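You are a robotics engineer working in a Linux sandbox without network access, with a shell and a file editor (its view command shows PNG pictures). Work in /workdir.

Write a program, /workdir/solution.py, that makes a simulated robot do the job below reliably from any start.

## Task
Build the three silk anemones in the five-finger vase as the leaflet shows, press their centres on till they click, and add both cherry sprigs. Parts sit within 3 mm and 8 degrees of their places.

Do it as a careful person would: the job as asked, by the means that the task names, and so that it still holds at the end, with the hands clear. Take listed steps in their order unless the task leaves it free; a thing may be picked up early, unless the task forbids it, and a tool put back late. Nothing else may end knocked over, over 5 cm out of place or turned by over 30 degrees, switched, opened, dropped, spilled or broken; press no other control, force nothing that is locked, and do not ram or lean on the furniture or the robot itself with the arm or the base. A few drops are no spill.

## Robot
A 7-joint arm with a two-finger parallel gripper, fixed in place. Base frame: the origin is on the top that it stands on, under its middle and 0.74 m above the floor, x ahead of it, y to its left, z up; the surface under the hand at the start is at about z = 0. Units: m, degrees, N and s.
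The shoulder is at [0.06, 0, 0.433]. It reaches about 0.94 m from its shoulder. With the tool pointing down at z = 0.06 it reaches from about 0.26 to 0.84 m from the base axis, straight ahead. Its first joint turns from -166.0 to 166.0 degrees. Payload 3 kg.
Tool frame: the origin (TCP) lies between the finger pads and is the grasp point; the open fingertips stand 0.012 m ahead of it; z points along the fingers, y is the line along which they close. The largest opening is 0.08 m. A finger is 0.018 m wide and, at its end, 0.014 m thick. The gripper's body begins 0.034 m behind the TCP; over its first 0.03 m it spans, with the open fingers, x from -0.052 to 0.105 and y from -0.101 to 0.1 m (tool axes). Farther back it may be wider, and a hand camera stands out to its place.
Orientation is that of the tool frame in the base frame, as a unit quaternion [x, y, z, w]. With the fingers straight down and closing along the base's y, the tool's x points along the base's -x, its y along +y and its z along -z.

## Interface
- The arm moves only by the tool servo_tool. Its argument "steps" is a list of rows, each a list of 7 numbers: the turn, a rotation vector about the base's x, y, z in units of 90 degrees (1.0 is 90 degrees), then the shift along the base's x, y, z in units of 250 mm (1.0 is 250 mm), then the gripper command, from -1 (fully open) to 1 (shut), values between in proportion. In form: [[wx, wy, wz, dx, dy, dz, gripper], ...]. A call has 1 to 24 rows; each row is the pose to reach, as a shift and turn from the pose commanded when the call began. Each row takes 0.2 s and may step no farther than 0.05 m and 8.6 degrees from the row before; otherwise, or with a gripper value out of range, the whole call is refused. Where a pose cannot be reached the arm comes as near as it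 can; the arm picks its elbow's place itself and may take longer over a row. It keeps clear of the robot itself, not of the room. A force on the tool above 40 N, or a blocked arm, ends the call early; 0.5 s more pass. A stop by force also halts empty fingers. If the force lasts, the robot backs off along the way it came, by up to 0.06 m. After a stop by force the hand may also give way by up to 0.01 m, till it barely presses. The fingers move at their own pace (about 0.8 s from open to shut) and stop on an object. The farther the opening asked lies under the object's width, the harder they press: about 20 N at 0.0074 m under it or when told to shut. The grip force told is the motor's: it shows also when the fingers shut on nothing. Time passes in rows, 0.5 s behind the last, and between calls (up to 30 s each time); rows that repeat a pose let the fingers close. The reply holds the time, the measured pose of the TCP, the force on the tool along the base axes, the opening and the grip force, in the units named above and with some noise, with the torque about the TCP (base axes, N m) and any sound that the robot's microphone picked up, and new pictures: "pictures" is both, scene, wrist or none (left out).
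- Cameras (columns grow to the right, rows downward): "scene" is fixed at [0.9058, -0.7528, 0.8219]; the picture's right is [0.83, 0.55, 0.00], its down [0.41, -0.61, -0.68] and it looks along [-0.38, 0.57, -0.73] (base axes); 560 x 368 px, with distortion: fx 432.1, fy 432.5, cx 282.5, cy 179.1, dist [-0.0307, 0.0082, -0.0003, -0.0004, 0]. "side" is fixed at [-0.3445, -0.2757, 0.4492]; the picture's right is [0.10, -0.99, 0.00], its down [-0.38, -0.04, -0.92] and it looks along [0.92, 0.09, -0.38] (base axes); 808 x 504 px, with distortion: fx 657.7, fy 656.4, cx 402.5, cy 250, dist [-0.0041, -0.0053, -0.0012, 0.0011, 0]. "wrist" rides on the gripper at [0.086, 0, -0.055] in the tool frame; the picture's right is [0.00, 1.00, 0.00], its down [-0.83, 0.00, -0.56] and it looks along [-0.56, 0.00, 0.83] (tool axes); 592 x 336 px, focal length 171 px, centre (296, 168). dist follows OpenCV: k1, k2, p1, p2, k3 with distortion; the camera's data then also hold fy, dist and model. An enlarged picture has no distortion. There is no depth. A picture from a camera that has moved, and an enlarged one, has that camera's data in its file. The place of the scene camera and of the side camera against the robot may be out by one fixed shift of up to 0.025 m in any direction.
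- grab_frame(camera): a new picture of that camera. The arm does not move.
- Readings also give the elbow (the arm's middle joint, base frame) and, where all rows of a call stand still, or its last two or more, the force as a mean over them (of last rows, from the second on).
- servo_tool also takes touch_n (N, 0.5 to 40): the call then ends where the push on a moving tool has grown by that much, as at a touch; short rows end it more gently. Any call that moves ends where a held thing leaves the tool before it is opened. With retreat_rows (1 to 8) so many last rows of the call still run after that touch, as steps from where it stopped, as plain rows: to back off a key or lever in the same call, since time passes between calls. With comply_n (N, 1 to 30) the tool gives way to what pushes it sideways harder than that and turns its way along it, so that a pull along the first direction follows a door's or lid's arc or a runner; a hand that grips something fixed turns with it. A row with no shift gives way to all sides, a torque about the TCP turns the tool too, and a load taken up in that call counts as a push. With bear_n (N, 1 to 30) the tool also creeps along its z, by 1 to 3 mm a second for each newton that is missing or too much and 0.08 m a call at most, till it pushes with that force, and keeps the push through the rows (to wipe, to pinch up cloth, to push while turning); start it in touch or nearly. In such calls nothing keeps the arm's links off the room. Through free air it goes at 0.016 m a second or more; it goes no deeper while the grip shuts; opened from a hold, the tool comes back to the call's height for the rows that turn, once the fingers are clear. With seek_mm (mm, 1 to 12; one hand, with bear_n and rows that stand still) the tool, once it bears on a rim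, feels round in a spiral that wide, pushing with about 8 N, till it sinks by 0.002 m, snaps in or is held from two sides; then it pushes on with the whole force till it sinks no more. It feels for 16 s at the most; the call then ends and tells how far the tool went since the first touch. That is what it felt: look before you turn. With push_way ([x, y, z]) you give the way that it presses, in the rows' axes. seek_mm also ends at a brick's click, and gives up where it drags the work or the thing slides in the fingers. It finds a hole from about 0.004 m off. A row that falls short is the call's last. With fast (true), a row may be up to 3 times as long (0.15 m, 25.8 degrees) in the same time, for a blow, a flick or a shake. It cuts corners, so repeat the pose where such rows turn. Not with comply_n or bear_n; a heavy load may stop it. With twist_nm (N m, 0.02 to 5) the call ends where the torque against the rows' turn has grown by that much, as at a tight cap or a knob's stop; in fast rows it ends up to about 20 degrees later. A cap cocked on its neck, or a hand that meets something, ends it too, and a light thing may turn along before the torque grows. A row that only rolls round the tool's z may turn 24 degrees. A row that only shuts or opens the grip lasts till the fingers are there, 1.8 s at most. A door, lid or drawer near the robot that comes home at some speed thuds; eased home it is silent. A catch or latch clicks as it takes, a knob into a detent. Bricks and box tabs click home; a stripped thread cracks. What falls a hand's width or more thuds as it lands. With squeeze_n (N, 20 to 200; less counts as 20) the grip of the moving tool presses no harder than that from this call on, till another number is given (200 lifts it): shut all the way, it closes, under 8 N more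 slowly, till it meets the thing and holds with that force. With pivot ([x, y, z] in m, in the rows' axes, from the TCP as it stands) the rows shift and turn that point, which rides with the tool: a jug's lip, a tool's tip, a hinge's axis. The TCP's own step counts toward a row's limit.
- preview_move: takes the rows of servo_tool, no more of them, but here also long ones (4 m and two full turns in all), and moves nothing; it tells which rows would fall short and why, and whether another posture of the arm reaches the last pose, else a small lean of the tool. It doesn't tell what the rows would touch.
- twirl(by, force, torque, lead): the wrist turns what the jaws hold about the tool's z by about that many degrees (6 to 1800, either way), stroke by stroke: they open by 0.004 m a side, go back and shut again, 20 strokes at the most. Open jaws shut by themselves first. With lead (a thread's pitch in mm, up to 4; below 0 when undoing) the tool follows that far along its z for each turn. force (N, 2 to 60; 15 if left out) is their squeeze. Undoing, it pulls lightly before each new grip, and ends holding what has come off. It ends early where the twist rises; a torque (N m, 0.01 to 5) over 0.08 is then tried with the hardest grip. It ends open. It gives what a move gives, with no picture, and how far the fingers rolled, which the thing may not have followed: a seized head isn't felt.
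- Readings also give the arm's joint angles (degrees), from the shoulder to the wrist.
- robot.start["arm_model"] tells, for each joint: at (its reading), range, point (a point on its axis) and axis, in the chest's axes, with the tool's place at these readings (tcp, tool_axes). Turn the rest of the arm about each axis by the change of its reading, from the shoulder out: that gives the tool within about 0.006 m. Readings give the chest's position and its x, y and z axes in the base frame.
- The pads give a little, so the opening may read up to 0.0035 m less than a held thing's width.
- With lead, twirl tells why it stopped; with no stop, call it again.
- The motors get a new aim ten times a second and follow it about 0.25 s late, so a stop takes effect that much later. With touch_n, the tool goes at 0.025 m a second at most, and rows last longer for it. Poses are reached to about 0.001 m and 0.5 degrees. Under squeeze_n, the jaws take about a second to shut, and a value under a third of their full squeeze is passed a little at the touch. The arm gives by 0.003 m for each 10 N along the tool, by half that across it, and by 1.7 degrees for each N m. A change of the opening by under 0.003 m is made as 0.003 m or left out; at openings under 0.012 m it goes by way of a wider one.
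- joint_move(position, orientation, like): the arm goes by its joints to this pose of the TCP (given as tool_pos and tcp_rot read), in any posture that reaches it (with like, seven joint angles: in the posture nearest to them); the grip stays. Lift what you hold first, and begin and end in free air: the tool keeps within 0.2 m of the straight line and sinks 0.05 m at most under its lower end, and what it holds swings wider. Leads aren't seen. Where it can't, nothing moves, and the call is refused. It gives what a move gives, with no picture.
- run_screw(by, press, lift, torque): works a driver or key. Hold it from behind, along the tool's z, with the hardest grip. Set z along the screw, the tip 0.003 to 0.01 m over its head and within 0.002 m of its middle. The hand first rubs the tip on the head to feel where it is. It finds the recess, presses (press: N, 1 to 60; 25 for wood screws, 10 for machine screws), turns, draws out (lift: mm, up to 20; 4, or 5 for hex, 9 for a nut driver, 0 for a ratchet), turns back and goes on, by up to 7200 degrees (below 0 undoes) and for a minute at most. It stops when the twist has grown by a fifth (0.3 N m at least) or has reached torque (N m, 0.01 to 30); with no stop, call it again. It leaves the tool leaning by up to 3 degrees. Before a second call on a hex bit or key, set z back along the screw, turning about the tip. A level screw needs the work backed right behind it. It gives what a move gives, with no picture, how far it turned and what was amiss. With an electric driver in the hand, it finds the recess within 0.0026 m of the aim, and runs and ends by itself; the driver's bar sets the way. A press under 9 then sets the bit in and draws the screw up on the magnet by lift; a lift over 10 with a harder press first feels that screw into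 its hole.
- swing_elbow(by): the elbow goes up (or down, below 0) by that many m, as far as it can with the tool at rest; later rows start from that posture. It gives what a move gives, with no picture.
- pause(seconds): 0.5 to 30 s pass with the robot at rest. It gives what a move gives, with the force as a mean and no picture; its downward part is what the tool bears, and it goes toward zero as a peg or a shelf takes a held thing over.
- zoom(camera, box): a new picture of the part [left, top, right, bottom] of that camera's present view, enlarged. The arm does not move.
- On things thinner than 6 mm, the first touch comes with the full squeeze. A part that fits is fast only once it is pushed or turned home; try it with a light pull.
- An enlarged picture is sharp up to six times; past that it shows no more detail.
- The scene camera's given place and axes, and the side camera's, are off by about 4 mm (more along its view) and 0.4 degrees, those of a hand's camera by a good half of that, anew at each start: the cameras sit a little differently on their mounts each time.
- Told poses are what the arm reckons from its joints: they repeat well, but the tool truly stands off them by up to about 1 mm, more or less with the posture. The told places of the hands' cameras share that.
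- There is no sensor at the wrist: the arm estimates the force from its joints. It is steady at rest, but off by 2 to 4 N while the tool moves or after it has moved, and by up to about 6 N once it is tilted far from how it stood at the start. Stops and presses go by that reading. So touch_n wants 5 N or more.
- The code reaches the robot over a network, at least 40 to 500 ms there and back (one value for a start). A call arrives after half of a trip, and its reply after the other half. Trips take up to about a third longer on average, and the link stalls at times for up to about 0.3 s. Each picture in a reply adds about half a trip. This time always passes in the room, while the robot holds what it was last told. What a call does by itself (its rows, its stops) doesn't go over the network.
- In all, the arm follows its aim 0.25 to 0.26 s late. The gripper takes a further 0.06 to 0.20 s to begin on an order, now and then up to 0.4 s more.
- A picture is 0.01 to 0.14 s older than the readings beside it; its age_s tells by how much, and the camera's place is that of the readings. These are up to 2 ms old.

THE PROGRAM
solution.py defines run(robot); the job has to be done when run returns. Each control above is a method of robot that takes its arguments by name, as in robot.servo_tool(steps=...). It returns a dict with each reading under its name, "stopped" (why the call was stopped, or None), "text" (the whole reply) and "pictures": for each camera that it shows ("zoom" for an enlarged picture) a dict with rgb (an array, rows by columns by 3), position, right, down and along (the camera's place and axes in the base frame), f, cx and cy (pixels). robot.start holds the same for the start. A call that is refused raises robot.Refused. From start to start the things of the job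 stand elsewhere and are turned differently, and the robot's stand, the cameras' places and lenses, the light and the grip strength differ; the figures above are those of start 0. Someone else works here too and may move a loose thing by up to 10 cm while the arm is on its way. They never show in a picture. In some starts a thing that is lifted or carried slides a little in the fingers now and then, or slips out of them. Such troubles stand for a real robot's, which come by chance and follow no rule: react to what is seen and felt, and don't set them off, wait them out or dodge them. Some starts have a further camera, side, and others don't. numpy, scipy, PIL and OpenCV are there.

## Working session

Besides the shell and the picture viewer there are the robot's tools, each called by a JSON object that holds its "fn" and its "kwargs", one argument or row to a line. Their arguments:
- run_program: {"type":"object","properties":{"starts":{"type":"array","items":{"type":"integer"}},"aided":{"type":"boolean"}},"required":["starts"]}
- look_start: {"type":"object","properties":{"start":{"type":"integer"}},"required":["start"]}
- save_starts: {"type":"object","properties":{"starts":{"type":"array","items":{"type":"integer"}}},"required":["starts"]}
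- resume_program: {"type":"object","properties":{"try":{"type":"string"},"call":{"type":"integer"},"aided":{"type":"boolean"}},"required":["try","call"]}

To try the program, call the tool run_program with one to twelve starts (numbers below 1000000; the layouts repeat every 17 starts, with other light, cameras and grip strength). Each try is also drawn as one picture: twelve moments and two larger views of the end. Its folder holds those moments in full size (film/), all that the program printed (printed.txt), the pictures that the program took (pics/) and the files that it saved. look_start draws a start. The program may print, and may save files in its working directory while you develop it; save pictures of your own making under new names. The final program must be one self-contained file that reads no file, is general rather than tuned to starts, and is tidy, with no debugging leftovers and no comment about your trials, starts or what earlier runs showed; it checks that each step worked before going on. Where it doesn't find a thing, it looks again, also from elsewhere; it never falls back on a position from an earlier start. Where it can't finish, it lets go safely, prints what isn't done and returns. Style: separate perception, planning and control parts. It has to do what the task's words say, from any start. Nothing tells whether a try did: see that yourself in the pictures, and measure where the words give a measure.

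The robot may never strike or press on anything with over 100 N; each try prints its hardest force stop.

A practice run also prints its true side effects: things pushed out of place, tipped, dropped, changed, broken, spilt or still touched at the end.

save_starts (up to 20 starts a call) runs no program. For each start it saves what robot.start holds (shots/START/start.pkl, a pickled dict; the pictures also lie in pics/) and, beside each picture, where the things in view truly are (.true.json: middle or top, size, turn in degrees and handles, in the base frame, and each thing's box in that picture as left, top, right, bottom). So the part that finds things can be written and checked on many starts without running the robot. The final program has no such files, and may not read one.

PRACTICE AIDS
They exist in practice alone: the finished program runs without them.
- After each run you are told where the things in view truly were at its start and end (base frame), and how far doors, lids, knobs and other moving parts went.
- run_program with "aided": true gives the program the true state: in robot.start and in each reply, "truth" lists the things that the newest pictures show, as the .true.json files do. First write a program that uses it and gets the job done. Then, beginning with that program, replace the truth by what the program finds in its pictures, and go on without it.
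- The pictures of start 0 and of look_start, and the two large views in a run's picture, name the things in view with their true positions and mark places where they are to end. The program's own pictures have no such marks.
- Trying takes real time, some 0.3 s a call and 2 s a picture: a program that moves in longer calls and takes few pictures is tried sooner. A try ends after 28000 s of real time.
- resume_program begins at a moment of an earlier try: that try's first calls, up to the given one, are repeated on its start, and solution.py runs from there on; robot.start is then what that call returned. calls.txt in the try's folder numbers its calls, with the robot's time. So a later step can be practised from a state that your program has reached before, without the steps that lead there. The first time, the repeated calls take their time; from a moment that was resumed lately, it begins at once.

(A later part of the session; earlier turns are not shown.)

```bash
cd /workdir; cat dev/src/26_parts.py
```

```text
def rod_edges(picture, spot, pieces, low, **traits):
    """The silhouette of convex pieces on one axis, from a height up; each piece has a weight."""
    edges = []
    for outline, weight in pieces:
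        if outline[-1][0] > low + 0.002:
            cut = ((low, outline[0][1]),) + outline[1:] if outline[0][0] < low else outline
            edge = outline_edge(picture, spot, cut, **traits)
            keep = (edge.points - spot.foot) @ spot.axis > (low + 0.0005 if low else -1)
            for other, _ in pieces:
                if other is not outline and other[-1][0] > low + 0.002:
                    keep &= ~covered(picture, edge.points, spot, other)
            edges.append(replace(edge.only(keep), weight=weight))
    return edges


def foot_edge(picture, kind, spot):
    """The end of a rod, as far as it shows past the rod's wider top."""
    top, traits = (kind.outline[2:], {"darker": True}) if kind is SPRIG else (kind.outline[1:], {"colour": "green"})
    edge = circle_edge(picture, spot, 0.0005, SHAFT_RADIUS, 36, **traits)
    down = unit(picture.project(spot.foot) - picture.project(spot.at(0.01)))
    edge = replace(edge.only(edge.normals @ down > 0.4), weight=0.4)
    return edge.only(~covered(picture, edge.points, spot, top) & ~picture.behind_hand(edge.points))


def foot_shows(picture, kind, spot, blockers):
    edge = foot_edge(picture, kind, spot)
    edge = edge.only(~hidden_by(blockers, picture.eye, edge.points))
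    if edge.weight < 0.2 or not picture.inside(picture.project(edge.points), 3).all():
        return False
    found, strength = nearest_steps(picture, edge, 1.5)
    if edge.colour:
        strength *= 1 - picture.sample(picture.colour(edge.colour), found + 4 * edge.normals)
    return strength.mean() > 0.45


def stick_edges(picture, part, spot):
    """The edges of a stem or a sprig; where it stands in a hole, that hole's rim is one of them."""
    kind = part.kind
    if part.sunk:
        end = circle_edge(picture, spot, part.sunk, Rack.BORE_RADIUS, 24, darker=True, weight=0.5)
        end = end.only(~covered(picture, end.points, spot, ((part.sunk, SHAFT_RADIUS), (0.06, SHAFT_RADIUS)), 0.0)
                       & ~covered(picture, end.points, spot, kind.outline[2:], 0.002))
    else:
        end = foot_edge(picture, kind, spot)
    if kind in STEMS:
        shaft, collar, pin = ((0, SHAFT_RADIUS), kind.outline[1]), kind.outline[1:4], kind.outline[4:]
        return [end] + rod_edges(picture, spot, [(shaft, 0.35), (collar, 0.3), (pin, 0.35)], part.sunk, colour="green")
    head = outline_edge(picture, spot, kind.outline[2:], colour="pink", weight=0.3, rough=True)
    shaft = rod_edges(picture, spot, [(((0, 0.0037), (0.066, SHAFT_RADIUS)), 0.9)], part.sunk, darker=True)[0]
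    return [end, head, shaft.only(~covered(picture, shaft.points, spot, kind.outline[2:], 0.003))]


def centre_edges(picture, spot):
    """Its string of gold beads, and its dark outline away from them."""
    beads = circle_edge(picture, spot, BEADS_HEIGHT, BEADS_RADIUS, 48, colour="gold", beads=True, weight=0.7)
    body = outline_edge(picture, spot, CENTRE.outline, darker=True, weight=0.8)
    heights = (body.points - spot.foot) @ spot.axis
    return [beads.only(~hidden_by(balls(spot.at(np.array([0.006, 0.0115])), 0.0085), picture.eye, beads.points)),
            body.only((heights < 0.006) | (heights > 0.0145)), replace(body, rough=True, weight=0.3)]


def part_edges(picture, part, spot):
    """The edges of a part at this spot."""
    kind = part.kind
    if kind in RODS:
        return stick_edges(picture, part, spot)
    if kind is CENTRE:
        return centre_edges(picture, spot)
    facing = unit(picture.eye - spot.foot) @ spot.axis
    weight = min(1, 2 * abs(facing))
    hole = circle_edge(picture, spot, kind.rise if facing > 0 else COUNTERSINK, HOLE_RADIUS, 24,
                       darker=True, weight=0.4 * weight)
    if kind is CALYX and facing < -0.4:
        return [circle_edge(picture, spot, *kind.outline[1], 64, colour="green", weight=0.4), hole,
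                circle_edge(picture, spot, 0.0, HOLE_RADIUS + COUNTERSINK, 32, weight=0.2)]
    if kind is CALYX:
        rim = (circle_edge(picture, spot, kind.rise, 0.0135, 64) if facing > 0.4
               else outline_edge(picture, spot, kind.outline))
        return [replace(rim, colour="green", weight=0.6), hole]
    hub = circle_edge(picture, spot, kind.rise if facing > 0 else 0.0, HUB_RADIUS, 48, weight=0.6 * weight)
    petals = outline_edge(picture, spot, [(height - 0.001, radius - 0.001) for height, radius in kind.outline[1:]],
                          colour=part.colour if part.colour in COLOURS else "plain", weight=0.6, rough=True)
    return [petals] + [edge.only(seen_through(picture, edge.points, spot, kind.height - 0.001, kind.radius - 0.001)
                                 | (facing < 0)) for edge in (hub, hole)]


def fit_part(part, pictures, frame, spread, radius, blockers=()):
    """Where the pictures show the part, and the fit."""
    fit = Fit(lambda picture, move: part_edges(picture, part, part.spot.in_base(move)),
              pictures, frame, spread, blockers=blockers).run(radius)
    return part.spot.in_base(fit.move), fit


def fit_resting(part, picture, radius, blockers):
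    """Fit a part on the table or in the rack; a rod that has dropped back into its hole may lean there."""
    upright = part.spot.axis[2] > 0.9
    lean, spin = 1.5 if part.sunk else 0.0, 0.0 if upright else 4.0
    frame = Pose(part.spot.at(part.sunk) if upright else part.middle, np.eye(3))

    def fit_at(spot):
        return fit_part(replace(part, spot=spot), [picture], frame, [radius / 2, radius / 2, 0.0002, lean, lean, spin],
                        radius, blockers)
    first = fit_at(part.spot)
    if not part.sunk or first[1].support > 0.6:
        return first
    axes = unit(UP + heading(YAWS[::4]) * np.tan(np.radians(Rack.LEAN)))
    best = max((fit_at(Spot(frame.p - axis * part.sunk, axis)) for axis in axes), key=lambda found: found[1].score)
    return best if best[1].score > first[1].score + 0.15 else first


def blossoms_show(picture, spot):
    """Whether a sprig's head shows at this spot; from above it hides the shaft."""
    return np.mean(picture.colour_at("pink", circle(spot.at(0.1), spot.axis, 0.006, 16), 0.0)) > 0.4


def fit_from(part, start, picture, spread, radius, blockers=()):
    """Fit a held part, beginning with it at this spot."""
    fit = Fit(lambda picture, move: part_edges(picture, part, start.in_base(move)), [picture], picture.tool, spread,
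              blockers=blockers)
    fit.search(radius).refine((9, 7, 6, 5, 4, 3, 2.5, 2))
    return start.in_base(fit.move), fit


def swung(spot, tool, roll, swing):
    """The spot turned between the fingers by these degrees."""
    R = turn(tool.R @ np.radians([roll, swing, 0]))
    return spot.in_base(Pose(tool.p - R @ tool.p, R))


def slid(kind, spot, picture, length):
    """A held rod slid down by this length and swung so that its foot shows at the same place."""
    sight, grip = unit(spot.foot - picture.eye), spot.at(kind.hold)
    foot = spot.foot + sight * length / max(-sight @ spot.axis, 0.3)
    return Spot(foot, unit(grip - foot))


def fit_held_rod(part, picture, blockers):
    """The nearest swing at which the rod's foot shows; a stem's collar then tells how far it has slid."""
    def sound(found):
        return found[1].support > SURE and foot_shows(picture, part.kind, found[0], blockers)
    first = fit_part(part, [picture], picture.tool, [0.001, 0.0007, 0.001, 1.5, 2, 0], 0.005, blockers)
    others = (fit_from(part, swung(part.spot, picture.tool, 0, swing), picture, [0.002, 0.002, 0.004, 3, 3, 0], 0.004,
                       blockers) for size in range(0, 28, 3) for swing in {size, -size})
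    spot, fit = best = next(filter(sound, chain([first], others)), first)
    if part.kind in STEMS and fit.support < 0.8:
        for length in (-0.008, -0.004, 0.004, 0.008, 0.012, 0.016):
            other = fit_from(part, slid(part.kind, spot, picture, length), picture, [0.001] * 3 + [1, 1, 0], 0.002,
                             blockers)
            if sound(other) and other[1].support > max(fit.support + 0.12, best[1].support):
                best = other
    return best


def fit_held(part, picture, blockers):
    """Where the part sits in the fingers; it may have slid or swung since it was last seen."""
    if part.kind in RODS:
        return fit_held_rod(part, picture, blockers)
    spot, best = fit_part(part, [picture], picture.tool, [0.002, 0.0007, 0.001, 1.5, 4, 0], 0.005)
    score = best.score + 0.06
    for roll, swing in [(roll, swing) for swing in (0, -16, 16, -32, 32) for roll in (0, -12, 12)]:
        if best.support > 0.72:
            break
        other, fit = fit_from(part, swung(part.spot, picture.tool, roll, swing), picture,
                              [0.005, 0.002, 0.005, 12, 12, 0], 0.012)
        if fit.score - 0.002 * abs(swing) > score:
            spot, best, score = other, fit, fit.score - 0.002 * abs(swing)
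    return spot, best


def shaft_share(part, picture, points, blockers):
    """The share of these places at which a rod like this one shows; a half if they are out of sight."""
    points = points[~picture.behind_hand(points, 0.0015) & ~hidden_by(blockers, picture.eye, points)
                    & picture.inside(picture.project(points))]
    if len(points) < 3:
        return 0.5
    if part.kind in STEMS:
        return np.mean(picture.colour_at("green", points) > 0.4)
    side = unit(np.cross(part.spot.axis, picture.eye - points[0])) * 0.0065
    middle, left, right = (picture.sample(picture.tones, picture.project(points + way * side))[:, 2]
                           for way in (0, -1, 1))
    return np.mean((middle < np.minimum(left, right) - 0.15) | (middle < np.maximum(left, right) - 0.6)
                   | (picture.colour_at("pink", points) > 0.4))


def still_held(part, picture, blockers):
    """False where the picture shows that the held part has left its spot: a rod has to end where it should."""
    if part.kind in RODS:
        end, axis = part.spot.at(part.sunk), part.spot.axis
        beyond = unit(np.cross(axis, np.cross(picture.eye - end, axis)))
        own, past = (shaft_share(part, picture, segment(end + way * near, end + way * far, 0.0007), blockers)
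                     for way, near, far in ((axis, 0.002, 0.012), (beyond, 0.0075, 0.011)))
        _log("SHOWN", own, past)
        return own >= 0.5 >= past
    spot, fit = fit_part(part, [picture], picture.tool, [0.002, 0.001, 0.001, 3, 4, 0], 0.005)
    return fit.support > 0.3 and np.linalg.norm(np.cross(spot.foot - part.spot.foot, part.spot.axis)) < 0.003


def fit_mouth(mouth, pictures, radius, blockers=()):
    fit = Fit(lambda picture, move: mouth_edges(picture, mouth.in_base(move)), pictures,
              Pose(mouth.foot, np.eye(3)), [radius / 2, radius / 2, 0.0002, 0, 0, 0], blockers=blockers).run(radius)
    return mouth.in_base(fit.move), fit


def fit_pin(stack, pictures, radius, blockers=()):
    """Fit the stem by its pin and by the topmost of the parts on it."""
    stem, top = stack[0], stack[-1]

    def edges_of(picture, move):
        spot = stem.spot.in_base(move)
        if top is stem:
            return part_edges(picture, stem, spot)
        pin = stem.kind.outline[4:]
        low = (top.spot.at(top.kind.rise) - stem.spot.foot) @ stem.spot.axis
        edges = rod_edges(picture, spot, [(pin, 1.0)], low, colour="green")
        return edges + [replace(edge, weight=edge.weight * 0.5).only(~covered(picture, edge.points, spot, pin))
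                        for edge in part_edges(picture, top, top.spot.in_base(move))]
    frame = Pose(stem.spot.at(stem.sunk), frame_about(stem.spot.axis))
    return Fit(edges_of, pictures, frame, [radius / 4, radius / 4, 0.0003, 0.7, 0.7, 0], blockers=blockers).run(radius)


def sits_home(part, stack, pictures, blockers):
    """Whether the pictures show the part at its spot on top of the stack, or in the empty tube."""
    if part.kind is SPRIG:
        return all(blossoms_show(picture, part.spot) for picture in pictures)
    frame = Pose(part.spot.at(part.sunk), frame_about(part.spot.axis))
    if part.kind in STEMS:
        return fit_part(part, pictures, frame, [0.0005, 0.0005, 0.002, 1, 1, 0], 0.006, blockers)[1].support > 0.35
    stem, bare = stack[0], part.kind is not CENTRE

    def edges_of(picture, move):
        return [edge.only(~(bare & covered(picture, edge.points, stem.spot, stem.kind.outline[4:])))
                for edge in part_edges(picture, part, part.spot.in_base(move))]
    aside = 0.0004 * len(pictures)
    fit = Fit(edges_of, pictures, frame, [aside, aside, 0.004, 2, 2, 0], blockers=blockers).run(0.006)
    spot = part.spot.in_base(fit.move)
    height = (spot.foot - part.spot.foot) @ part.spot.axis
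    _log("SEAT", part, round(height * 1000, 2), angle_between(spot.axis, part.spot.axis).round(1), round(fit.support, 2))
    return (fit.support > 0.35 and angle_between(spot.axis, part.spot.axis) < 10
            and (abs(height) < 0.0023 if bare else -0.004 < height < 0.008))


def resting_spots(kind, place, pictures):
    """The ways in which a part that shows at this place may lie there, the likeliest first."""
    if kind in RODS:
        seen_at, test = (0.092, ("bark", 0.005, 0.06)) if kind is SPRIG else (kind.height / 2, ("green", 0.01, 0.11))
        spots = [Spot(place + UP * 0.006 - axis * seen_at, axis) for axis in heading(np.radians(range(0, 360, 4)))]
        evidence = np.array([rod_evidence(pictures, spot, *test) for spot in spots])
        evidence = ndimage.gaussian_filter1d(evidence, 1.5, mode="wrap")
        peaks = np.flatnonzero(evidence == ndimage.maximum_filter1d(evidence, 15, mode="wrap"))
        return [Spot(spots[i].at(slide), spots[i].axis)
                for i in peaks[np.argsort(-evidence[peaks])[:2]] for slide in (0.0, -0.022, 0.022)]
    tilts = np.radians([40, 75, 105, 140] if kind in RINGS else [90])
    axes = [UP, -UP] + [UP * np.cos(tilt) + side * np.sin(tilt) for tilt in tilts for side in heading(YAWS[::4])]
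    return [resting(kind, place, axis) for axis in axes]


def resting(kind, middle, axis):
    """The spot at which the part lies on the table with its middle over a place."""
    lowest = min(height * axis[2] - radius * np.hypot(*axis[:2]) for height, radius in kind.outline)
    return Spot((middle - axis * kind.height / 2) * [1, 1, 0] - UP * lowest, axis)


def petals_match(ring, pictures):
    """Whether petals of the ring's colour reach as far as its rim, and no farther."""
    def share(grow):
        rim = circle(ring.spot.at(ring.kind.height - 0.002), ring.spot.axis, ring.kind.radius + grow, 24)
        return np.mean([picture.sample(likeness(picture, ring.colour), picture.project(rim)) for picture in pictures])
    return share(-0.005) > 0.45 > share(0.004)


def fit_fallen(kind, colour, spots, pictures, blockers):
    """The part as it lies, fitted from the best of several first guesses; None if none holds."""
    found, score = None, 0.3
    for start in spots:
        part, tilt = Part(kind, colour, start), 6 if kind in RODS else 12
        fit = fit_part(part, pictures, Pose(part.middle, np.eye(3)), [0.008] * 3 + [tilt] * 3, 0.016, blockers)[1]
        part.spot = start.in_base(fit.refine((6, 5, 4, 3, 2.5, 2)).move)
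        lowest = part.spheres()[:, 2].min()
        rating = fit.score - 30 * max(lowest - 0.003, -0.002 - lowest, 0.0)
        if rating > score and min(fit.supports) > 0.25 and (kind not in RINGS or petals_match(part, pictures)):
            found, score = part, rating
        if score > 0.75:
            break
    if found and kind not in RODS and found.spheres()[:, 2].min() < 0.003:
        axis = found.spot.axis
        found.spot = resting(kind, found.middle, UP * np.sign(axis[2]) if abs(axis[2]) > 0.985 else axis)
    _log("FALLEN", kind.name, found and (found.middle * 1000, found.spot.axis), round(score, 2))
    return found


# ======================================================================================
# Perception: what is known of the room
# ======================================================================================

@dataclass
class Scene:
    table: Table = None
    vase: Vase = None
    rack: Rack = None
    leaflet: Leaflet = None
    loose: list = field(default_factory=list)
    stacks: list = field(default_factory=lambda: [[] for _ in range(5)])   # what each tube holds, from below

    @property
    def parts(self):
        return self.loose + [part for stack in self.stacks for part in stack]

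    @property
    def known(self):
        return all(thing is not None for thing in (self.vase, self.rack, self.leaflet))

    def stock(self, kind, colour):
        return [part for part in self.loose if part.kind is kind and part.colour == colour]

    def spheres(self, without=()):
        things = [thing for thing in [self.vase, self.rack, self.leaflet] + self.parts
                  if thing is not None and not any(thing is other for other in without)]
        return np.vstack([thing.spheres() for thing in things])

    def screens(self, without=()):
        """What may hide a thing from the camera."""
        return np.vstack([robot_stand(), self.spheres(without) + [0, 0, 0, 0.001]])

    def walls(self):
        """The room's walls run along the table behind the leaflet and past the end it stands at."""
        table = self.table
        along, across, _ = np.sign(table.local(self.leaflet.middle + self.leaflet.across * Leaflet.DEPTH))
        plate = np.array(STAND)[CORNERS, np.arange(3)]
        end = max(Table.HALF[0] + 0.07, (along * table.local(plate)[:, 0]).max() + 0.03)
        return [(table.share(0, across), -across * table.across),
                (table.place([along * end, 0, 0]), -along * table.along)]

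    def entry(self, tube):
        """What the next part of this tube goes to first: the mouth, or the tip of the stem's pin."""
        stack = self.stacks[tube]
        return Spot(stack[0].spot.at(stack[0].kind.height), stack[0].spot.axis) if stack else self.vase.mouth(tube)

    def seat(self, tube, kind):
        """Where the next part of this tube belongs."""
        stack = self.stacks[tube]
        if not stack:
            mouth = self.vase.mouth(tube)
            return Spot(mouth.at(-Vase.DEPTH), mouth.axis)
        stem = stack[0]
        below = sum(part.kind.rise + part.kind.play for part in stack)
        return Spot(stem.spot.at(stem.kind.height - PIN_LENGTH + below + kind.play), stem.spot.axis)

    def move_stack(self, tube, move):
        for part in self.stacks[tube]:
            part.spot = part.spot.in_base(move)

    def move_vase(self, vase):
        """The vase is the same either way round; it keeps the nearer of the two headings."""
        self.vase = self.vase or vase
        spin = turn(UP * ((vase.yaw - self.vase.yaw + np.pi / 2) % np.pi - np.pi / 2))
        move = Pose(vase.middle - spin @ self.vase.middle, spin)
        self.vase = Vase(vase.middle, self.vase.yaw + rotvec_of(spin)[2])
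        for tube in range(5):
            self.move_stack(tube, move)
```

```bash
cd /workdir; cat dev/src/15_things.py dev/src/24_fit.py
```

```text
# ======================================================================================
# The things of the job: their shapes, and what is known of where they are
# ======================================================================================

def balls(points, radius):
    points = np.reshape(points, (-1, 3))
    return np.column_stack([points, np.broadcast_to(radius, len(points))])


@dataclass(frozen=True, eq=False)
class Kind:
    """A round part; its outline is a list of (height, radius) from the foot up."""
    name: str
    outline: tuple
    hold: float              # the height on it to which the fingertips reach when it stands
    waist: float             # the height at which it is taken when it has fallen over
    widths: tuple            # the least and the most that the grip reads on it
    pitches: tuple           # the tool's pitches against its axis at which it can be seen and placed
    rise: float = 0.0        # the height of its hub, on which the next part rests
    play: float = 0.0        # how far it sits above the hub under it

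    @property
    def height(self):
        return self.outline[-1][0]

    @property
    def radius(self):
        return max(radius for _, radius in self.outline)

    def radius_at(self, height):
        return np.interp(height, *np.transpose(self.outline))

    @cached_property
    def spheres(self):
        """Spheres that cover the part as it stands at the origin."""
        found = []
        for height in np.linspace(0.001, self.height - 0.001, int(self.height / 0.004) + 2):
            radius = self.radius_at(height)
            if radius < 0.005:
                found.append(balls(UP * height, radius))
            else:
                found.append(balls(circle(UP * height, UP, radius - 0.001, int(radius / 0.0008)), 0.0015))
                found.append(balls(UP * height, min(radius, 0.008, self.height - height)))
        return np.vstack(found)


PIN_LENGTH, PIN_RADIUS, COLLAR_RADIUS, SHAFT_RADIUS = 0.0263, 0.0028, 0.0068, 0.0035


def stem_kind(name, length):
    seat = length - PIN_LENGTH
    outline = ((0, SHAFT_RADIUS), (seat - 0.0084, SHAFT_RADIUS), (seat - 0.0024, COLLAR_RADIUS), (seat, COLLAR_RADIUS),
               (seat + 1e-5, PIN_RADIUS), (length - 0.003, PIN_RADIUS), (length, 0.00135))
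    return Kind(name, outline, hold=seat + 0.002, waist=length - 0.05, widths=(0.001, 0.012), pitches=(-95, 95))


LONG_STEM, SHORT_STEM = stem_kind("long stem", 0.154), stem_kind("short stem", 0.118)
SPRIG = Kind("sprig", ((0, SHAFT_RADIUS), (0.066, SHAFT_RADIUS), (0.07, 0.0095), (0.114, 0.0095)),
             hold=0.099, waist=0.092, widths=(0.004, 0.023), pitches=(-30, 95))
CALYX = Kind("calyx", ((0, 0.009), (0.0025, 0.013), (0.01, 0.0137)),
             hold=0.002, waist=0.008, widths=(0.018, 0.031), pitches=(-60, 25), rise=0.01)
LARGE_RING = Kind("large ring", ((0, 0.013), (0.006, 0.022), (0.013, 0.028), (0.018, 0.03)),
                  hold=0.005, waist=0.015, widths=(0.045, 0.064), pitches=(-60, 14), rise=0.0036, play=0.0004)
SMALL_RING = Kind("small ring", ((0, 0.012), (0.006, 0.018), (0.012, 0.0215), (0.016, 0.0225)),
                  hold=0.007, waist=0.013, widths=(0.033, 0.049), pitches=(-60, 12), rise=0.0036, play=0.0003)
CENTRE = Kind("centre", ((0, 0.0084), (0.0135, 0.0085), (0.0165, 0.0074), (0.018, 0.0062), (0.019, 0.0046),
                         (0.0203, 0.0024)),
              hold=0.0094, waist=0.01, widths=(0.011, 0.021), pitches=(-60, 30), rise=0.02, play=0.001)
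HUB_RADIUS, HOLE_RADIUS, COUNTERSINK = 0.0105, 0.0032, 0.0014
BEADS_HEIGHT, BEADS_RADIUS = 0.0125, 0.00975
STEMS, RINGS = (LONG_STEM, SHORT_STEM), (LARGE_RING, SMALL_RING)
RODS = STEMS + (SPRIG,)


@dataclass(eq=False)
class Part:
    kind: Kind
    colour: str
    spot: Spot
    sunk: float = 0.0        # how much of its foot is hidden in the rack or the vase

    def __str__(self):
        return f"{self.colour} {self.kind.name}" if self.kind in RINGS else self.kind.name

    @property
    def middle(self):
        return self.spot.at(self.kind.height / 2)

    def spheres(self):
        local = self.kind.spheres
        return balls(self.spot.foot + local[:, :3] @ frame_about(self.spot.axis).T, local[:, 3])


@dataclass
class Fixture:
    """Something that stands on the table: its middle there and the heading of its long side."""
    middle: np.ndarray
    yaw: float

    @property
    def along(self):
        return heading(self.yaw)

    @property
    def across(self):
        return heading(self.yaw + np.pi / 2)

    def place(self, local):
        return self.middle + np.asarray(local) @ np.stack([self.along, self.across, UP])

    def local(self, points):
        return (points - self.middle) @ np.stack([self.along, self.across, UP], 1)

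    def apart(self, other):
        """How far the ends of the two lie apart, either way round."""
        ends = np.array([(-0.1, 0, 0), (0.1, 0, 0)])
        return min(np.linalg.norm(self.place(ends) - other.place(way), axis=1).max() for way in (ends, -ends))

    def spheres(self):
        local = self.shape()
        return balls(self.place(local[:, :3]), local[:, 3])


class Table(Fixture):
    HALF = np.array([0.6, 0.35])

    def room(self, points):
        """Distance from the nearest edge, below 0 off the table."""
        return (self.HALF - np.abs(self.local(points)[..., :2])).min(-1)

    def share(self, along, across):
        """The place at these shares of the way from the middle to the edges."""
        return self.place([*(self.HALF * [along, across]), 0.0])

    def grid(self, cell):
        corners = np.array([self.share(along, across)[:2] for along in (1, -1) for across in (1, -1)])
        return Grid(corners.min(0), corners.max(0), cell)


class Vase(Fixture):
    SIZE = (0.22, 0.076)
    MOUTHS = np.array([(-0.0839, 0, 0.07605), (-0.0418, 0, 0.0769), (0, 0, 0.0772),
                       (0.0418, 0, 0.0769), (0.0839, 0, 0.07605)])
    LEANS = np.radians([-15.2, -7.5, 0.0, 7.5, 15.2])
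    RIM_RADIUS, FUNNEL_RADIUS, BORE_RADIUS, FUNNEL_DEPTH = 0.0115, 0.0066, 0.00407, 0.0026
    DEPTH = 0.0283

    def mouth(self, tube):
        lean = self.LEANS[tube]
        return Spot(self.place(self.MOUTHS[tube]), self.along * np.sin(lean) + UP * np.cos(lean))

    @classmethod
    def shape(cls):
        found = [balls(segment([-0.06, 0, 0.02], [0.06, 0, 0.02], 0.012), 0.039),
                 balls([(-0.082, 0, 0.024), (0.082, 0, 0.024)], 0.031)]
        for tube in range(5):
            mouth = cls(np.zeros(3), 0.0).mouth(tube)
            found += [balls(mouth.at(np.array([-0.012, -0.02, -0.028])), 0.0125),
                      balls(circle(mouth.at(-0.002), mouth.axis, 0.01, 12), 0.0025)]
        return np.vstack(found)


class Rack(Fixture):
    SIZE, HEIGHT, DEPTH, BORE_RADIUS = (0.222, 0.044), 0.024, 0.018, 0.0042
    LEAN = 4.8      # degrees; as far as a rod can tip in its hole
    HOLES = np.arange(-2, 3) * 0.044

    def hole(self, index):
        return Spot(self.place([self.HOLES[index], 0, self.HEIGHT - self.DEPTH]), UP)

    @classmethod
    def shape(cls):
        length, width = np.subtract(cls.SIZE, 0.008)
        top = sheet(np.array([-length / 2, -width / 2, cls.HEIGHT - 0.004]), [length, 0, 0], [0, width, 0], 0.009)
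        return np.vstack([balls(top, 0.006), balls(segment([-0.09, 0, 0.003], [0.09, 0, 0.003], 0.012), 0.023)])


class Leaflet(Fixture):
    """Its middle is that of the front edge; it leans back towards across."""
    WIDTH, DEPTH, TOP = 0.422, 0.19, np.array([0.0, 0.151, 0.265])

    @classmethod
    def shape(cls):
        left, width = np.array([0.008 - cls.WIDTH / 2, 0.01, -0.005]), [cls.WIDTH - 0.016, 0, 0]
        back = left + [0, cls.DEPTH - 0.02, 0]
        return np.vstack([balls(sheet(left, width, cls.TOP, 0.02), 0.016),
                          balls(sheet(back, width, left + cls.TOP - back, 0.03), 0.02),
                          balls(sheet(left, width, back - left, 0.025), 0.016)])


# ======================================================================================
# Perception: fitting known shapes to the edges in close pictures
# ======================================================================================

SURE = 0.42    # the share of a shape's edges that a picture has to bear out


@dataclass
class Edge:
    """Points on one edge of a thing, in the base frame, with their outward normals in a picture."""
    points: np.ndarray
    normals: np.ndarray
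    colour: str = None       # what lies inside it
    darker: bool = False     # whether the inside has to be darker than the outside
    weight: float = 1.0      # the share it has in the fit
    rough: bool = False      # only good for finding the thing, not for measuring it
    beads: bool = False      # a string of beads of the colour, not a step in colour

    def only(self, keep):
        return replace(self, points=self.points[keep], normals=self.normals[keep],
                       weight=self.weight * np.mean(keep) if len(keep) else 0.0)


def loop_edge(picture, points, **traits):
    uv = picture.project(points)
    normals = unit((np.roll(uv, -1, 0) - np.roll(uv, 1, 0))[:, ::-1] * [1, -1])
    return Edge(points, normals * np.sign(np.sum(normals * (uv - uv.mean(0)))), **traits)


def circle_edge(picture, spot, height, radius, count=40, **traits):
    return loop_edge(picture, circle(spot.at(height), spot.axis, radius, count), **traits)


def outline_edge(picture, spot, outline, count=56, **traits):
    """The silhouette of a convex round shape."""
    points = np.vstack([circle(spot.at(height), spot.axis, radius, 60) for height, radius in outline])
    uv = picture.project(points)
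    hull = cv2.convexHull(uv.astype(np.float32), returnPoints=False)[:, 0]
    hull = np.append(hull, hull[0])
    run = np.append(0, np.cumsum(np.linalg.norm(np.diff(uv[hull], axis=0), axis=1)))
    even = np.linspace(0, run[-1], count, endpoint=False)
    return loop_edge(picture, np.stack([np.interp(even, run, points[hull, i]) for i in range(3)], 1), **traits)


def covered(picture, points, spot, outline, grow=0.0004):
    """Which points appear inside the silhouette of a convex round shape."""
    shape = np.vstack([circle(spot.at(height), spot.axis, radius + grow, 24) for height, radius in outline])
    hull = cv2.convexHull(picture.project(shape).astype(np.float32))
    return np.array([cv2.pointPolygonTest(hull, (float(u), float(v)), False) > 0
                     for u, v in picture.project(points)], bool)


def seen_through(picture, points, spot, height, radius):
    """Which points are seen through a round opening above them."""
    way = picture.eye - points
    middle = spot.at(height)
    crossing = points + way * ((middle - points) @ spot.axis / (way @ spot.axis))[:, None]
    return np.linalg.norm(crossing - middle, axis=1) < radius


def hidden_by(spheres, eye, points):
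    """Which points lie behind any of the spheres."""
    if not len(spheres) or not len(points):
        return np.zeros(len(points), bool)
    way, rel = points - eye, spheres[:, :3] - eye
    length = np.linalg.norm(way, axis=1)[:, None]
    along = way @ rel.T / length
    return np.any((np.sum(rel * rel, 1) - along ** 2 < spheres[:, 3] ** 2) & (along < length) & (along > 0), 1)


def contrast(picture, image, uv, normals, span, darker):
    """Strength, 0 to 1, of the step in colour across each place."""
    inner, outer = picture.sample(image, uv - span * normals), picture.sample(image, uv + span * normals)
    step = (outer - inner) / (inner + outer + 16).mean(-1, keepdims=True) * 2
    size = np.maximum(step.mean(-1), 0) if darker else np.sqrt(np.mean(step * step, -1))
    return size * size / (size * size + 0.012)


def bead_share(picture, edge, uv, blur=0.0):
    """How much of the beads' colour shows round each place."""
    blur = max(blur, 0.0005 * picture.scale(edge.points[0]))
    return picture.sample(cv2.GaussianBlur(picture.colour(edge.colour), (0, 0), blur), uv) * 3


def best_shift(picture, edges, radius):
    """The shift in pixels, within a radius, at which the edges match the picture best."""
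    step = max(radius / 14, 0.8)
    shifts = np.mgrid[-14:15, -14:15].reshape(2, -1).T * step
    shifts = shifts[np.linalg.norm(shifts, axis=1) <= radius]
    image = cv2.GaussianBlur(picture.smooth, (0, 0), 0.45 * step)
    score = -0.06 * np.sum(shifts ** 2, 1) / radius ** 2 * sum(edge.weight for edge in edges)
    for edge in edges:
        uv = picture.project(edge.points) + shifts[:, None]
        span = (3.0 if edge.rough else 1.1) * step + 0.5
        strength = contrast(picture, image, uv, edge.normals, span, edge.darker)
        if edge.beads:
            strength = np.minimum(bead_share(picture, edge, uv, 0.45 * step), 1)
        elif edge.colour:
            inner, outer = (picture.sample(picture.colour(edge.colour), uv + side * (span + 1) * edge.normals)
                            for side in (-1, 1))
            strength *= (0.2 + 0.8 * inner) * (1 - 0.5 * outer)
        score += edge.weight * (strength * picture.inside(uv)).mean(1)
    return shifts[score.argmax()]


def nearest_steps(picture, edge, radius):
    """Where the edge lies in the picture, looking along each normal, and how strong it is there."""
    uv = picture.project(edge.points)
    offsets = np.arange(-radius - 1.5, radius + 1.6, 0.5)
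    across = uv[:, None] + offsets[:, None] * edge.normals[:, None]
    profile = picture.sample(picture.smooth, across)
    step = profile[:, 4:] - profile[:, :-4]
    size = np.maximum(step.mean(-1), 0) if edge.darker else np.linalg.norm(step, axis=-1)
    if edge.beads:
        size = bead_share(picture, edge, across[:, 2:-2])
    offsets = offsets[2:-2]
    best = 1 + (size * np.exp(-0.5 * (offsets / radius) ** 2))[:, 1:-1].argmax(1)
    before, peak, after = (size[np.arange(len(uv)), best + i] for i in (-1, 0, 1))
    nudge = 0.5 * (before - after) / np.minimum(before - 2 * peak + after, -1e-6)
    found = uv + (offsets[best] + 0.5 * np.clip(nudge, -1.5, 1.5))[:, None] * edge.normals
    if edge.beads:
        return found, np.minimum(peak, 1) * (np.abs(nudge) < 1.5)
    strength = contrast(picture, picture.smooth, found, edge.normals, 1.5, edge.darker) * (np.abs(nudge) < 1.5)
    if edge.colour:
        strength *= 0.15 + 0.85 * picture.sample(picture.colour(edge.colour), found - 2.5 * edge.normals)
    return found, strength


class Fit:
    """Moves a shape, within what is known of it beforehand, till its edges lie on the pictures'.

    edges_of(picture, move) gives the edges of the shape after the rigid move (a Pose). The shape
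    may shift along and turn about the axes of `frame` by about `spread` (three lengths, three
    angles in degrees); with camera_spread the hand camera's mounting error is fitted as well.
    """

    def __init__(self, edges_of, pictures, frame, spread, camera_spread=np.zeros(6), blockers=()):
        self.edges_of, self.pictures, self.frame, self.blockers = edges_of, pictures, frame, blockers
        self.spread = np.concatenate([spread, camera_spread]) * np.tile(np.repeat([1, np.pi / 180], 3), 2)
        self.first_error = pictures[0].error
        self.x = np.zeros(12)
        self.support = self.visible = 0.0
        self.supports = [0.0] * len(pictures)

    @property
    def score(self):
        """For telling rival fits apart."""
        return self.support * min(self.visible, 1.0)

    @property
    def move(self):
        return self._move(self.x)

    @property
    def camera_error(self):
        return self.first_error + (self.x * self.spread)[6:]

    def _move(self, x):
        shift, spin = (x * self.spread)[:6].reshape(2, 3) @ self.frame.R.T
        R = turn(spin)
        return Pose(self.frame.p + shift - R @ self.frame.p, R)

    def _edges(self, picture):
        whole = self.edges_of(picture, self.move)
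        edges = [edge.only(picture.inside(picture.project(edge.points), 3) & ~picture.behind_hand(edge.points)
                           & ~hidden_by(self.blockers, picture.eye, edge.points)) for edge in whole]
        return [edge for edge in edges if len(edge.points) > 2]

    def _solve(self, matches, tolerance):
        """Matches: picture, points, places found, normals, weights. Returns the misses in pixels."""
        unmoved = [self.move.to_tool(match[1]) for match in matches]
        weights = np.concatenate([match[4] for match in matches])

        def misses(x):
            move = self._move(x)
            if self.spread[6:].any():
                for picture in self.pictures:
                    picture.correct(self.first_error + (x * self.spread)[6:])
            return np.concatenate([np.sum((picture.project(move.to_base(points)) - found) * normals, 1)
                                   for points, (picture, _, found, normals, _) in zip(unmoved, matches)])
        miss = misses(self.x)
        slope = np.stack([(misses(self.x + 1e-3 * nudge) - miss) / 1e-3 if spread else 0 * miss
                          for nudge, spread in zip(np.eye(12), self.spread)], 1)
        change = np.zeros(12)
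        for _ in range(6):
            trust = weights * 24 / (1 + ((miss + slope @ change) / tolerance) ** 2) / tolerance ** 2
            change = -np.linalg.solve(slope.T @ (trust[:, None] * slope) + np.eye(12), slope.T @ (trust * miss) + self.x)
        self.x = self.x + change
        return misses(self.x)

    def search(self, radius):
        """Coarse step: shift the edges as a whole, by up to this many metres."""
        matches = []
        for picture in self.pictures:
            edges = self._edges(picture)
            if edges:
                points = np.vstack([edge.points for edge in edges])
                pixels = max(radius * picture.scale(points.mean(0)), 3.0)
                found = picture.project(points) + best_shift(picture, edges, pixels)
                matches += [(picture, points, found, np.broadcast_to(way, found.shape),
                             np.full(len(points), (pixels / 14 + 1) ** -2 * pixels ** 2 / len(points)))
                            for way in np.eye(2)]
        if matches:
            self._solve(matches, pixels)
        return self

    def refine(self, radii=(4.0, 2.5, 2.0)):
        """Fine steps: draw each edge point to the nearest step in colour."""
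        for radius in radii:
            matches, whole = [], dict.fromkeys(self.pictures, 1e-9)
            for picture in self.pictures:
                for edge in self._edges(picture):
                    if not edge.rough:
                        found, strength = nearest_steps(picture, edge, radius)
                        matches.append((picture, edge.points, found, edge.normals,
                                        strength * edge.weight / len(found)))
                        whole[picture] += edge.weight
            if not matches:
                self.support = self.visible = 0.0
                break
            borne = np.concatenate([match[4] for match in matches]) * (np.abs(self._solve(matches, radius / 3)) < 1.3)
            self.support, self.visible = borne.sum() / sum(whole.values()), np.mean(list(whole.values()))
            self.supports = [borne[[match[0] is picture for match in matches for _ in match[4]]].sum() / whole[picture]
                             for picture in self.pictures]
        return self

    def run(self, radius):
        return self.search(radius).search(radius / 4).refine()


def mouth_edges(picture, mouth, empty=True):
    edges = [circle_edge(picture, mouth, 0.0, Vase.RIM_RADIUS, 32, weight=0.4)]
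    if empty:
        bore = circle_edge(picture, mouth, -Vase.FUNNEL_DEPTH, Vase.BORE_RADIUS, 24, darker=True, weight=0.6)
        edges.append(bore.only(seen_through(picture, bore.points, mouth, 0.0, Vase.FUNNEL_RADIUS)))
    return edges


def fit_vase(vase, pictures, radius, camera_spread=np.zeros(6), filled=(), blockers=()):
    """The vase as the pictures show it, and the fit."""
    def edges_of(picture, move):
        return [edge for tube in range(5)
                for edge in mouth_edges(picture, vase.mouth(tube).in_base(move), tube not in filled)]
    spread = [radius, radius, 0, 0, 0, 300 * radius]
    fit = Fit(edges_of, pictures, Pose(vase.middle, np.eye(3)), spread, camera_spread, blockers).run(radius)
    fit.refine()
    return Vase(fit.move.to_base(vase.middle), vase.yaw + rotvec_of(fit.move.R)[2]), fit
```

```bash
cd /workdir; ls runs | tail -20; cd runs/053_start99; awk -v a=465 -v b=640 -F'[][]' '$2>=a && $2<=b' log.txt | grep -v fit_fallen | cut -c1-190 | head -120; cat /workdir/dev/dbg.py
```

```text
047_start96
048_start89
049_start94
050_start89
051_start92
052_start92
053_start100
053_start101
053_start102
053_start103
053_start104
053_start105
053_start106
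053_start107
053_start108
053_start97
053_start98
053_start99
054_start106
055_start106
[465] DEPTH sprig 1 12.8 12.3
[466] SHOWN 1.0 0.3333333333333333
[469] do_step 3 sprig pink cpu 81
[469] pick sprig [ 241.89 -168.37    6.  ] pitch 20 cost 7.91 q [ -76.    2.   39.  167.  147.    9. -164.]
[475]   fit fit_part<fit_at [127] sup 0.83 vis 0.93 [ 0.45 -4.3  -0.  ] [0.36 0.31 0.  ]
[478]   fit fit_part<fit_at [128] sup 0.83 vis 1.03 [ 0.33 -0.49 -0.01] [0.21 0.68 0.  ]
[481] pick -> w 17.4 held [ 38.13   0.19 106.61] [-0.34 -0.   -0.94]
[486]   fit fit_part<fit_held_rod [129] sup 0.00 vis 0.00 [1.28 0.21 1.13] [-0.08  1.49  0.  ]
[486] !! held not seen
[492]   fit fit_part<fit_held_rod [130] sup 0.00 vis 0.00 [2.5  1.46 2.06] [-0.06  1.65  0.  ]
[492] !! held not seen
[498]   fit fit_part<fit_held_rod [131] sup 0.00 vis 0.00 [ 2.01 -0.17  1.68] [0.24 2.04 0.  ]
[498] !! held not seen
[503]   fit fit_part<fit_held_rod [132] sup 0.00 vis 0.00 [3.   0.89 2.6 ] [-0.11  2.04  0.  ]
[503] !! held not seen
[508]   fit fit_part<fit_held_rod [133] sup 0.00 vis 0.00 [1.46 0.21 1.25] [-0.07  1.61  0.  ]
[508] !! held not seen
[513]   fit fit_part<fit_held_rod [134] sup 0.00 vis 0.00 [ 1.25 -3.11  0.93] [0.88 1.29 0.  ]
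[513] !! held not seen
[513] !! place Trouble the sprig doesn't go on
[513] set_down !! sprig
[517]    ~ heard: thud F [-0.5  2.   1.8]
[519] find !! pink sprig [ 0.56 -0.26  0.03]
[526] examine [ 588.49 -261.52    0.  ]
[531] FALLEN sprig (array([ 551.61, -262.41,    5.7 ]), array([ 1.  ,  0.02, -0.04])) 0.79
[531] find -> True
[531] pick sprig [ 494.65 -263.31    7.75] pitch 47 cost 2.48 q [-21.  73.   1.  56. -16.  93. -16.]
[534]   fit fit_part<fit_at [140] sup 0.74 vis 1.30 [-0.52 -0.62  0.02] [ 0.    0.   -0.28]
[537]   fit fit_part<fit_at [141] sup 0.82 vis 1.30 [-0.07 -0.35  0.03] [ 0.    0.   -0.03]
[543] pick -> w 16.8 held [61.38 -1.69 72.51] [-0.73 -0.   -0.68]
[543] set_down !! sprig
[548] find !! pink sprig [ 0.57 -0.26  0.01]
[555] examine [ 609.49 -258.36    0.  ]
[560] FALLEN sprig (array([ 572.28, -259.77,    6.38]), array([ 1.  ,  0.03, -0.02])) 0.81
[560] find -> True
[560] pick sprig [ 515.31 -261.2     7.77] pitch 61 cost 4.08 q [-22.  61.   0.  77. -12.  70. -16.]
[563]   fit fit_part<fit_at [147] sup 0.82 vis 1.30 [-0.31 -0.67 -0.01] [0.   0.   0.03]
[566]   fit fit_part<fit_at [148] sup 0.66 vis 1.30 [0.04 0.02 0.02] [0.   0.   0.17]
[572] pick -> w 16.8 held [76.53 -0.83 53.14] [-0.88 -0.   -0.48]
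[572] set_down !! sprig
[577] find !! pink sprig [ 0.58 -0.24  0.01]
[584] examine [ 612.19 -257.93    0.  ]
[589] FALLEN sprig (array([ 583.17, -238.18,   10.51]), array([ 0.8 , -0.6 ,  0.02])) 0.76
[589] find -> True
[589] pick sprig [ 537.47 -204.13    9.62] pitch 59 cost 6.07 q [-28.  64.   2.  71.   3.  74.   8.]
[592]   fit fit_part<fit_at [154] sup 0.71 vis 1.30 [ 0.37  0.11 -0.01] [0.   0.   0.15]
[595]   fit fit_part<fit_at [155] sup 0.73 vis 1.30 [ 0.15 -0.24 -0.02] [0.   0.   0.02]
[598] pick -> w 16.8 held [79.   -0.49 53.7 ] [-0.86  0.   -0.51]
[598] set_down !! sprig
[603] find !! pink sprig [ 0.57 -0.26  0.01]
[610] examine [ 607.69 -258.25    0.  ]
[615] FALLEN sprig (array([ 571.03, -258.26,    4.82]), array([ 1.  ,  0.01, -0.04])) 0.75
[615] find -> True
[615] pick sprig [ 514.09 -258.84    7.34] pitch 63 cost 8.08 q [-21.  61.  -1.  78. -11.  70. -16.]
[618]   fit fit_part<fit_at [161] sup 0.65 vis 1.30 [-0.65 -0.95  0.02] [ 0.    0.   -0.19]
[621]   fit fit_part<fit_at [162] sup 0.70 vis 1.28 [ 0.01 -0.41  0.  ] [ 0.    0.   -0.05]
[626] pick -> w 16.8 held [75.01  0.59 53.2 ] [-0.89  0.   -0.46]
[626] set_down !! sprig
[631] find !! pink sprig [ 0.58 -0.26  0.01]
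[639] examine [ 613.08 -255.3     0.  ]


# ---------------- development hooks ----------------
import pickle as _pk, time as _t, traceback as _tb, re as _re, sys as _sys
np.set_printoptions(precision=2, suppress=True, linewidth=200)
_N = {'pic': 0, 'call': -1, 'job': None}
_LOG = open('log.txt', 'w')
def _log(*a): print(f"[{_N['call']}]", *a, file=_LOG, flush=True)
_zoom0 = Arm._zoom
def _zoom1(self, *a):
    p = _zoom0(self, *a); _N['pic'] += 1; _N['call'] += 1; p.n = _N['pic']
    d = dict(p.data); d['rgb'] = cv2.imencode('.png', np.asarray(d['rgb']))[1]
    _pk.dump((d, p.tool.p, p.tool.R, p.opening, p.error, p.cast), open(f"p{p.n:03d}.pkl", 'wb'))
    return p
Arm._zoom = _zoom1
_read0 = Arm._read
def _read1(self, r):
    _read0(self, r); _N['call'] += 1; _N['truth'] = r.get('truth') or _N.get('truth')
    t = r['text']
    t = _re.sub('the force on the tool changed by as much.*', 'TOUCH', t)
    rest = [l for l in t.split('\n') if not _re.match(r'(stops so far|joints allow|mean force|clock|tool_pos|tcp_rot|contact_force|moment|grip_width|gripper_force|joint angles|elbow|chest)', l) and l.strip()]
    if rest and _N['call'] > 0: _log('   ~', ' | '.join(rest)[:260], 'F', self.force)
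Arm._read = _read1
_run0 = Fit.run
def _run1(self, radius):
    _run0(self, radius)
    who = _sys._getframe(1).f_code.co_name + '<' + _sys._getframe(2).f_code.co_name
    x = self.x * self.spread
    _log('  fit', who, [getattr(p, 'n', 0) for p in self.pictures], 'sup %.2f vis %.2f' % (self.support, self.visible), x[:3] * 1e3, np.degrees(x[3:6]), *([np.round(self.supports, 2)] if len(self.pictures) > 1 else []), *((x[6:9] * 1e3, np.degrees(x[9:])) if self.spread[6:].any() else ()))
    for p in self.pictures:
        im = p.rgb.copy()
        for e in self._edges(p):
            for u, v in p.project(e.points): cv2.circle(im, (int(u), int(v)), 0, (255, 0, 255) if e.rough else (255, 255, 0), -1)
        cv2.putText(im, f"{getattr(p, 'n', 0)} {who} {self.support:.2f}", (4, 328), 0, 0.5, (255, 255, 0), 1)
        cv2.imwrite(f"f{getattr(p, 'n', 0):03d}.png", im[:, :, ::-1])
    return self
Fit.run = _run1
def _wrap(name, before=None, after=None):
    cls = next((c for c in (Job, Lookout, Mover) if hasattr(c, name)), None)
    f = getattr(cls, name)
    def g(self, *a, **k):
        if before: _log(name, before(self, *a, **k))
        try: r = f(self, *a, **k)
        except Trouble as e:
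            if not getattr(e, 'seen', 0): _log('!!', name, type(e).__name__, e); e.seen = 1
            raise
        out = after and after(self, r)
        if out: _log(*((out,) if out.startswith('!!') else (name, '->', out)))
        return r
    setattr(cls, name, g)
def _state(self, step):
    _pk.dump(_dump(self), open(f"state{_N['call']:04d}.pkl", 'wb'))
    return f"{step.tube} {step.kind.name} {step.colour} cpu {_t.process_time():.0f}"
def _dump(j):
    s = j.scene
    P = lambda p: (p.kind.name, p.colour, p.spot.foot, p.spot.axis, p.sunk)
    return dict(table=vars(s.table), **{k: getattr(s, k) and (getattr(s, k).middle, getattr(s, k).yaw) for k in ('vase', 'rack', 'leaflet')},
                loose=[P(p) for p in s.loose], stacks=[[P(p) for p in st] for st in s.stacks], err=j.arm.camera_error, q=j.arm.q, cast=j.arm.cast)
_wrap('do_step', _state, lambda j, r: r and f"!! GAVE UP {r}")
_loose = lambda j, r: '; '.join(f"{p} {(p.spot.foot[:2]*1e3).round()}" + ('' if p.spot.axis[2] > 0.9 else f" ax {p.spot.axis.round(1)}") for p in j.scene.loose)
_wrap('survey', None, lambda j, r: _loose(j, r) + f" vase {j.scene.vase}")
_wrap('pick', lambda j, p, held, plan, *a: f"{p} {p.spot.foot*1e3} pitch {pitch_of(held):.0f} cost {plan.cost:.2f} q {np.degrees(plan.q).round()}", lambda j, r: j.mover.held and f"w {j.arm.opening*1e3:.1f} held {j.mover.held.foot*1e3} {j.mover.held.axis}")
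_wrap('measure_held', None, lambda j, r: '!! held not seen' if r is None else ('!! slid ' if r > 0.004 else '') + f"{r*1e3:.1f} w {j.arm.opening*1e3:.1f} held {j.mover.held.foot*1e3} {j.mover.held.axis}")
_wrap('set_down', lambda j: f"!! {j.mover.part}")
for _n in ('place', 'press', 'travel', 'take', 'check_hold', 'bring', 'shift', 'overview'): _wrap(_n)
for _n in ('measure_entry', 'still_holds', 'sees_home', 'insert', 'release', 'locate_vase', 'reach'): _wrap(_n, None, lambda j, r, n=_n: not r and f"!! {n} false")
_wrap('find', lambda j, k, c, near=None: f"!! {c} {k.name} {near}", lambda j, r: f"{r}"); _wrap('look_again', lambda j, **k: '!!', _loose)
_wrap('examine', lambda j, k, c, place: place * 1e3)
_runjob = run
class _Proxy:
    def __init__(s, r): s.r = r
    def __getattr__(s, n):
        f = getattr(s.r, n)
        if n in ('start', 'Refused'): return f
        def g(**k):
            try: out = f(**k)
            except s.r.Refused as e:
                _log('REFUSED', n, str(e)[:60], np.round(k.get('like', 0))); raise
            if n in ('grab_frame', 'preview_move'): _N['call'] += 1
            if n == 'joint_move':
                d = np.array(out['joint angles']) - k['like']
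                if np.abs(d[[1, 3, 5]]).max() > 8 or np.abs(d).max() > 30: _log('   posture off', np.round(k['like']), np.round(d))
            return out
        return g
def run(robot):
    try: _runjob(_Proxy(robot))
    except Exception: _log(_tb.format_exc()[-1500:]); print('EXC', _tb.format_exc()[-60:])
```

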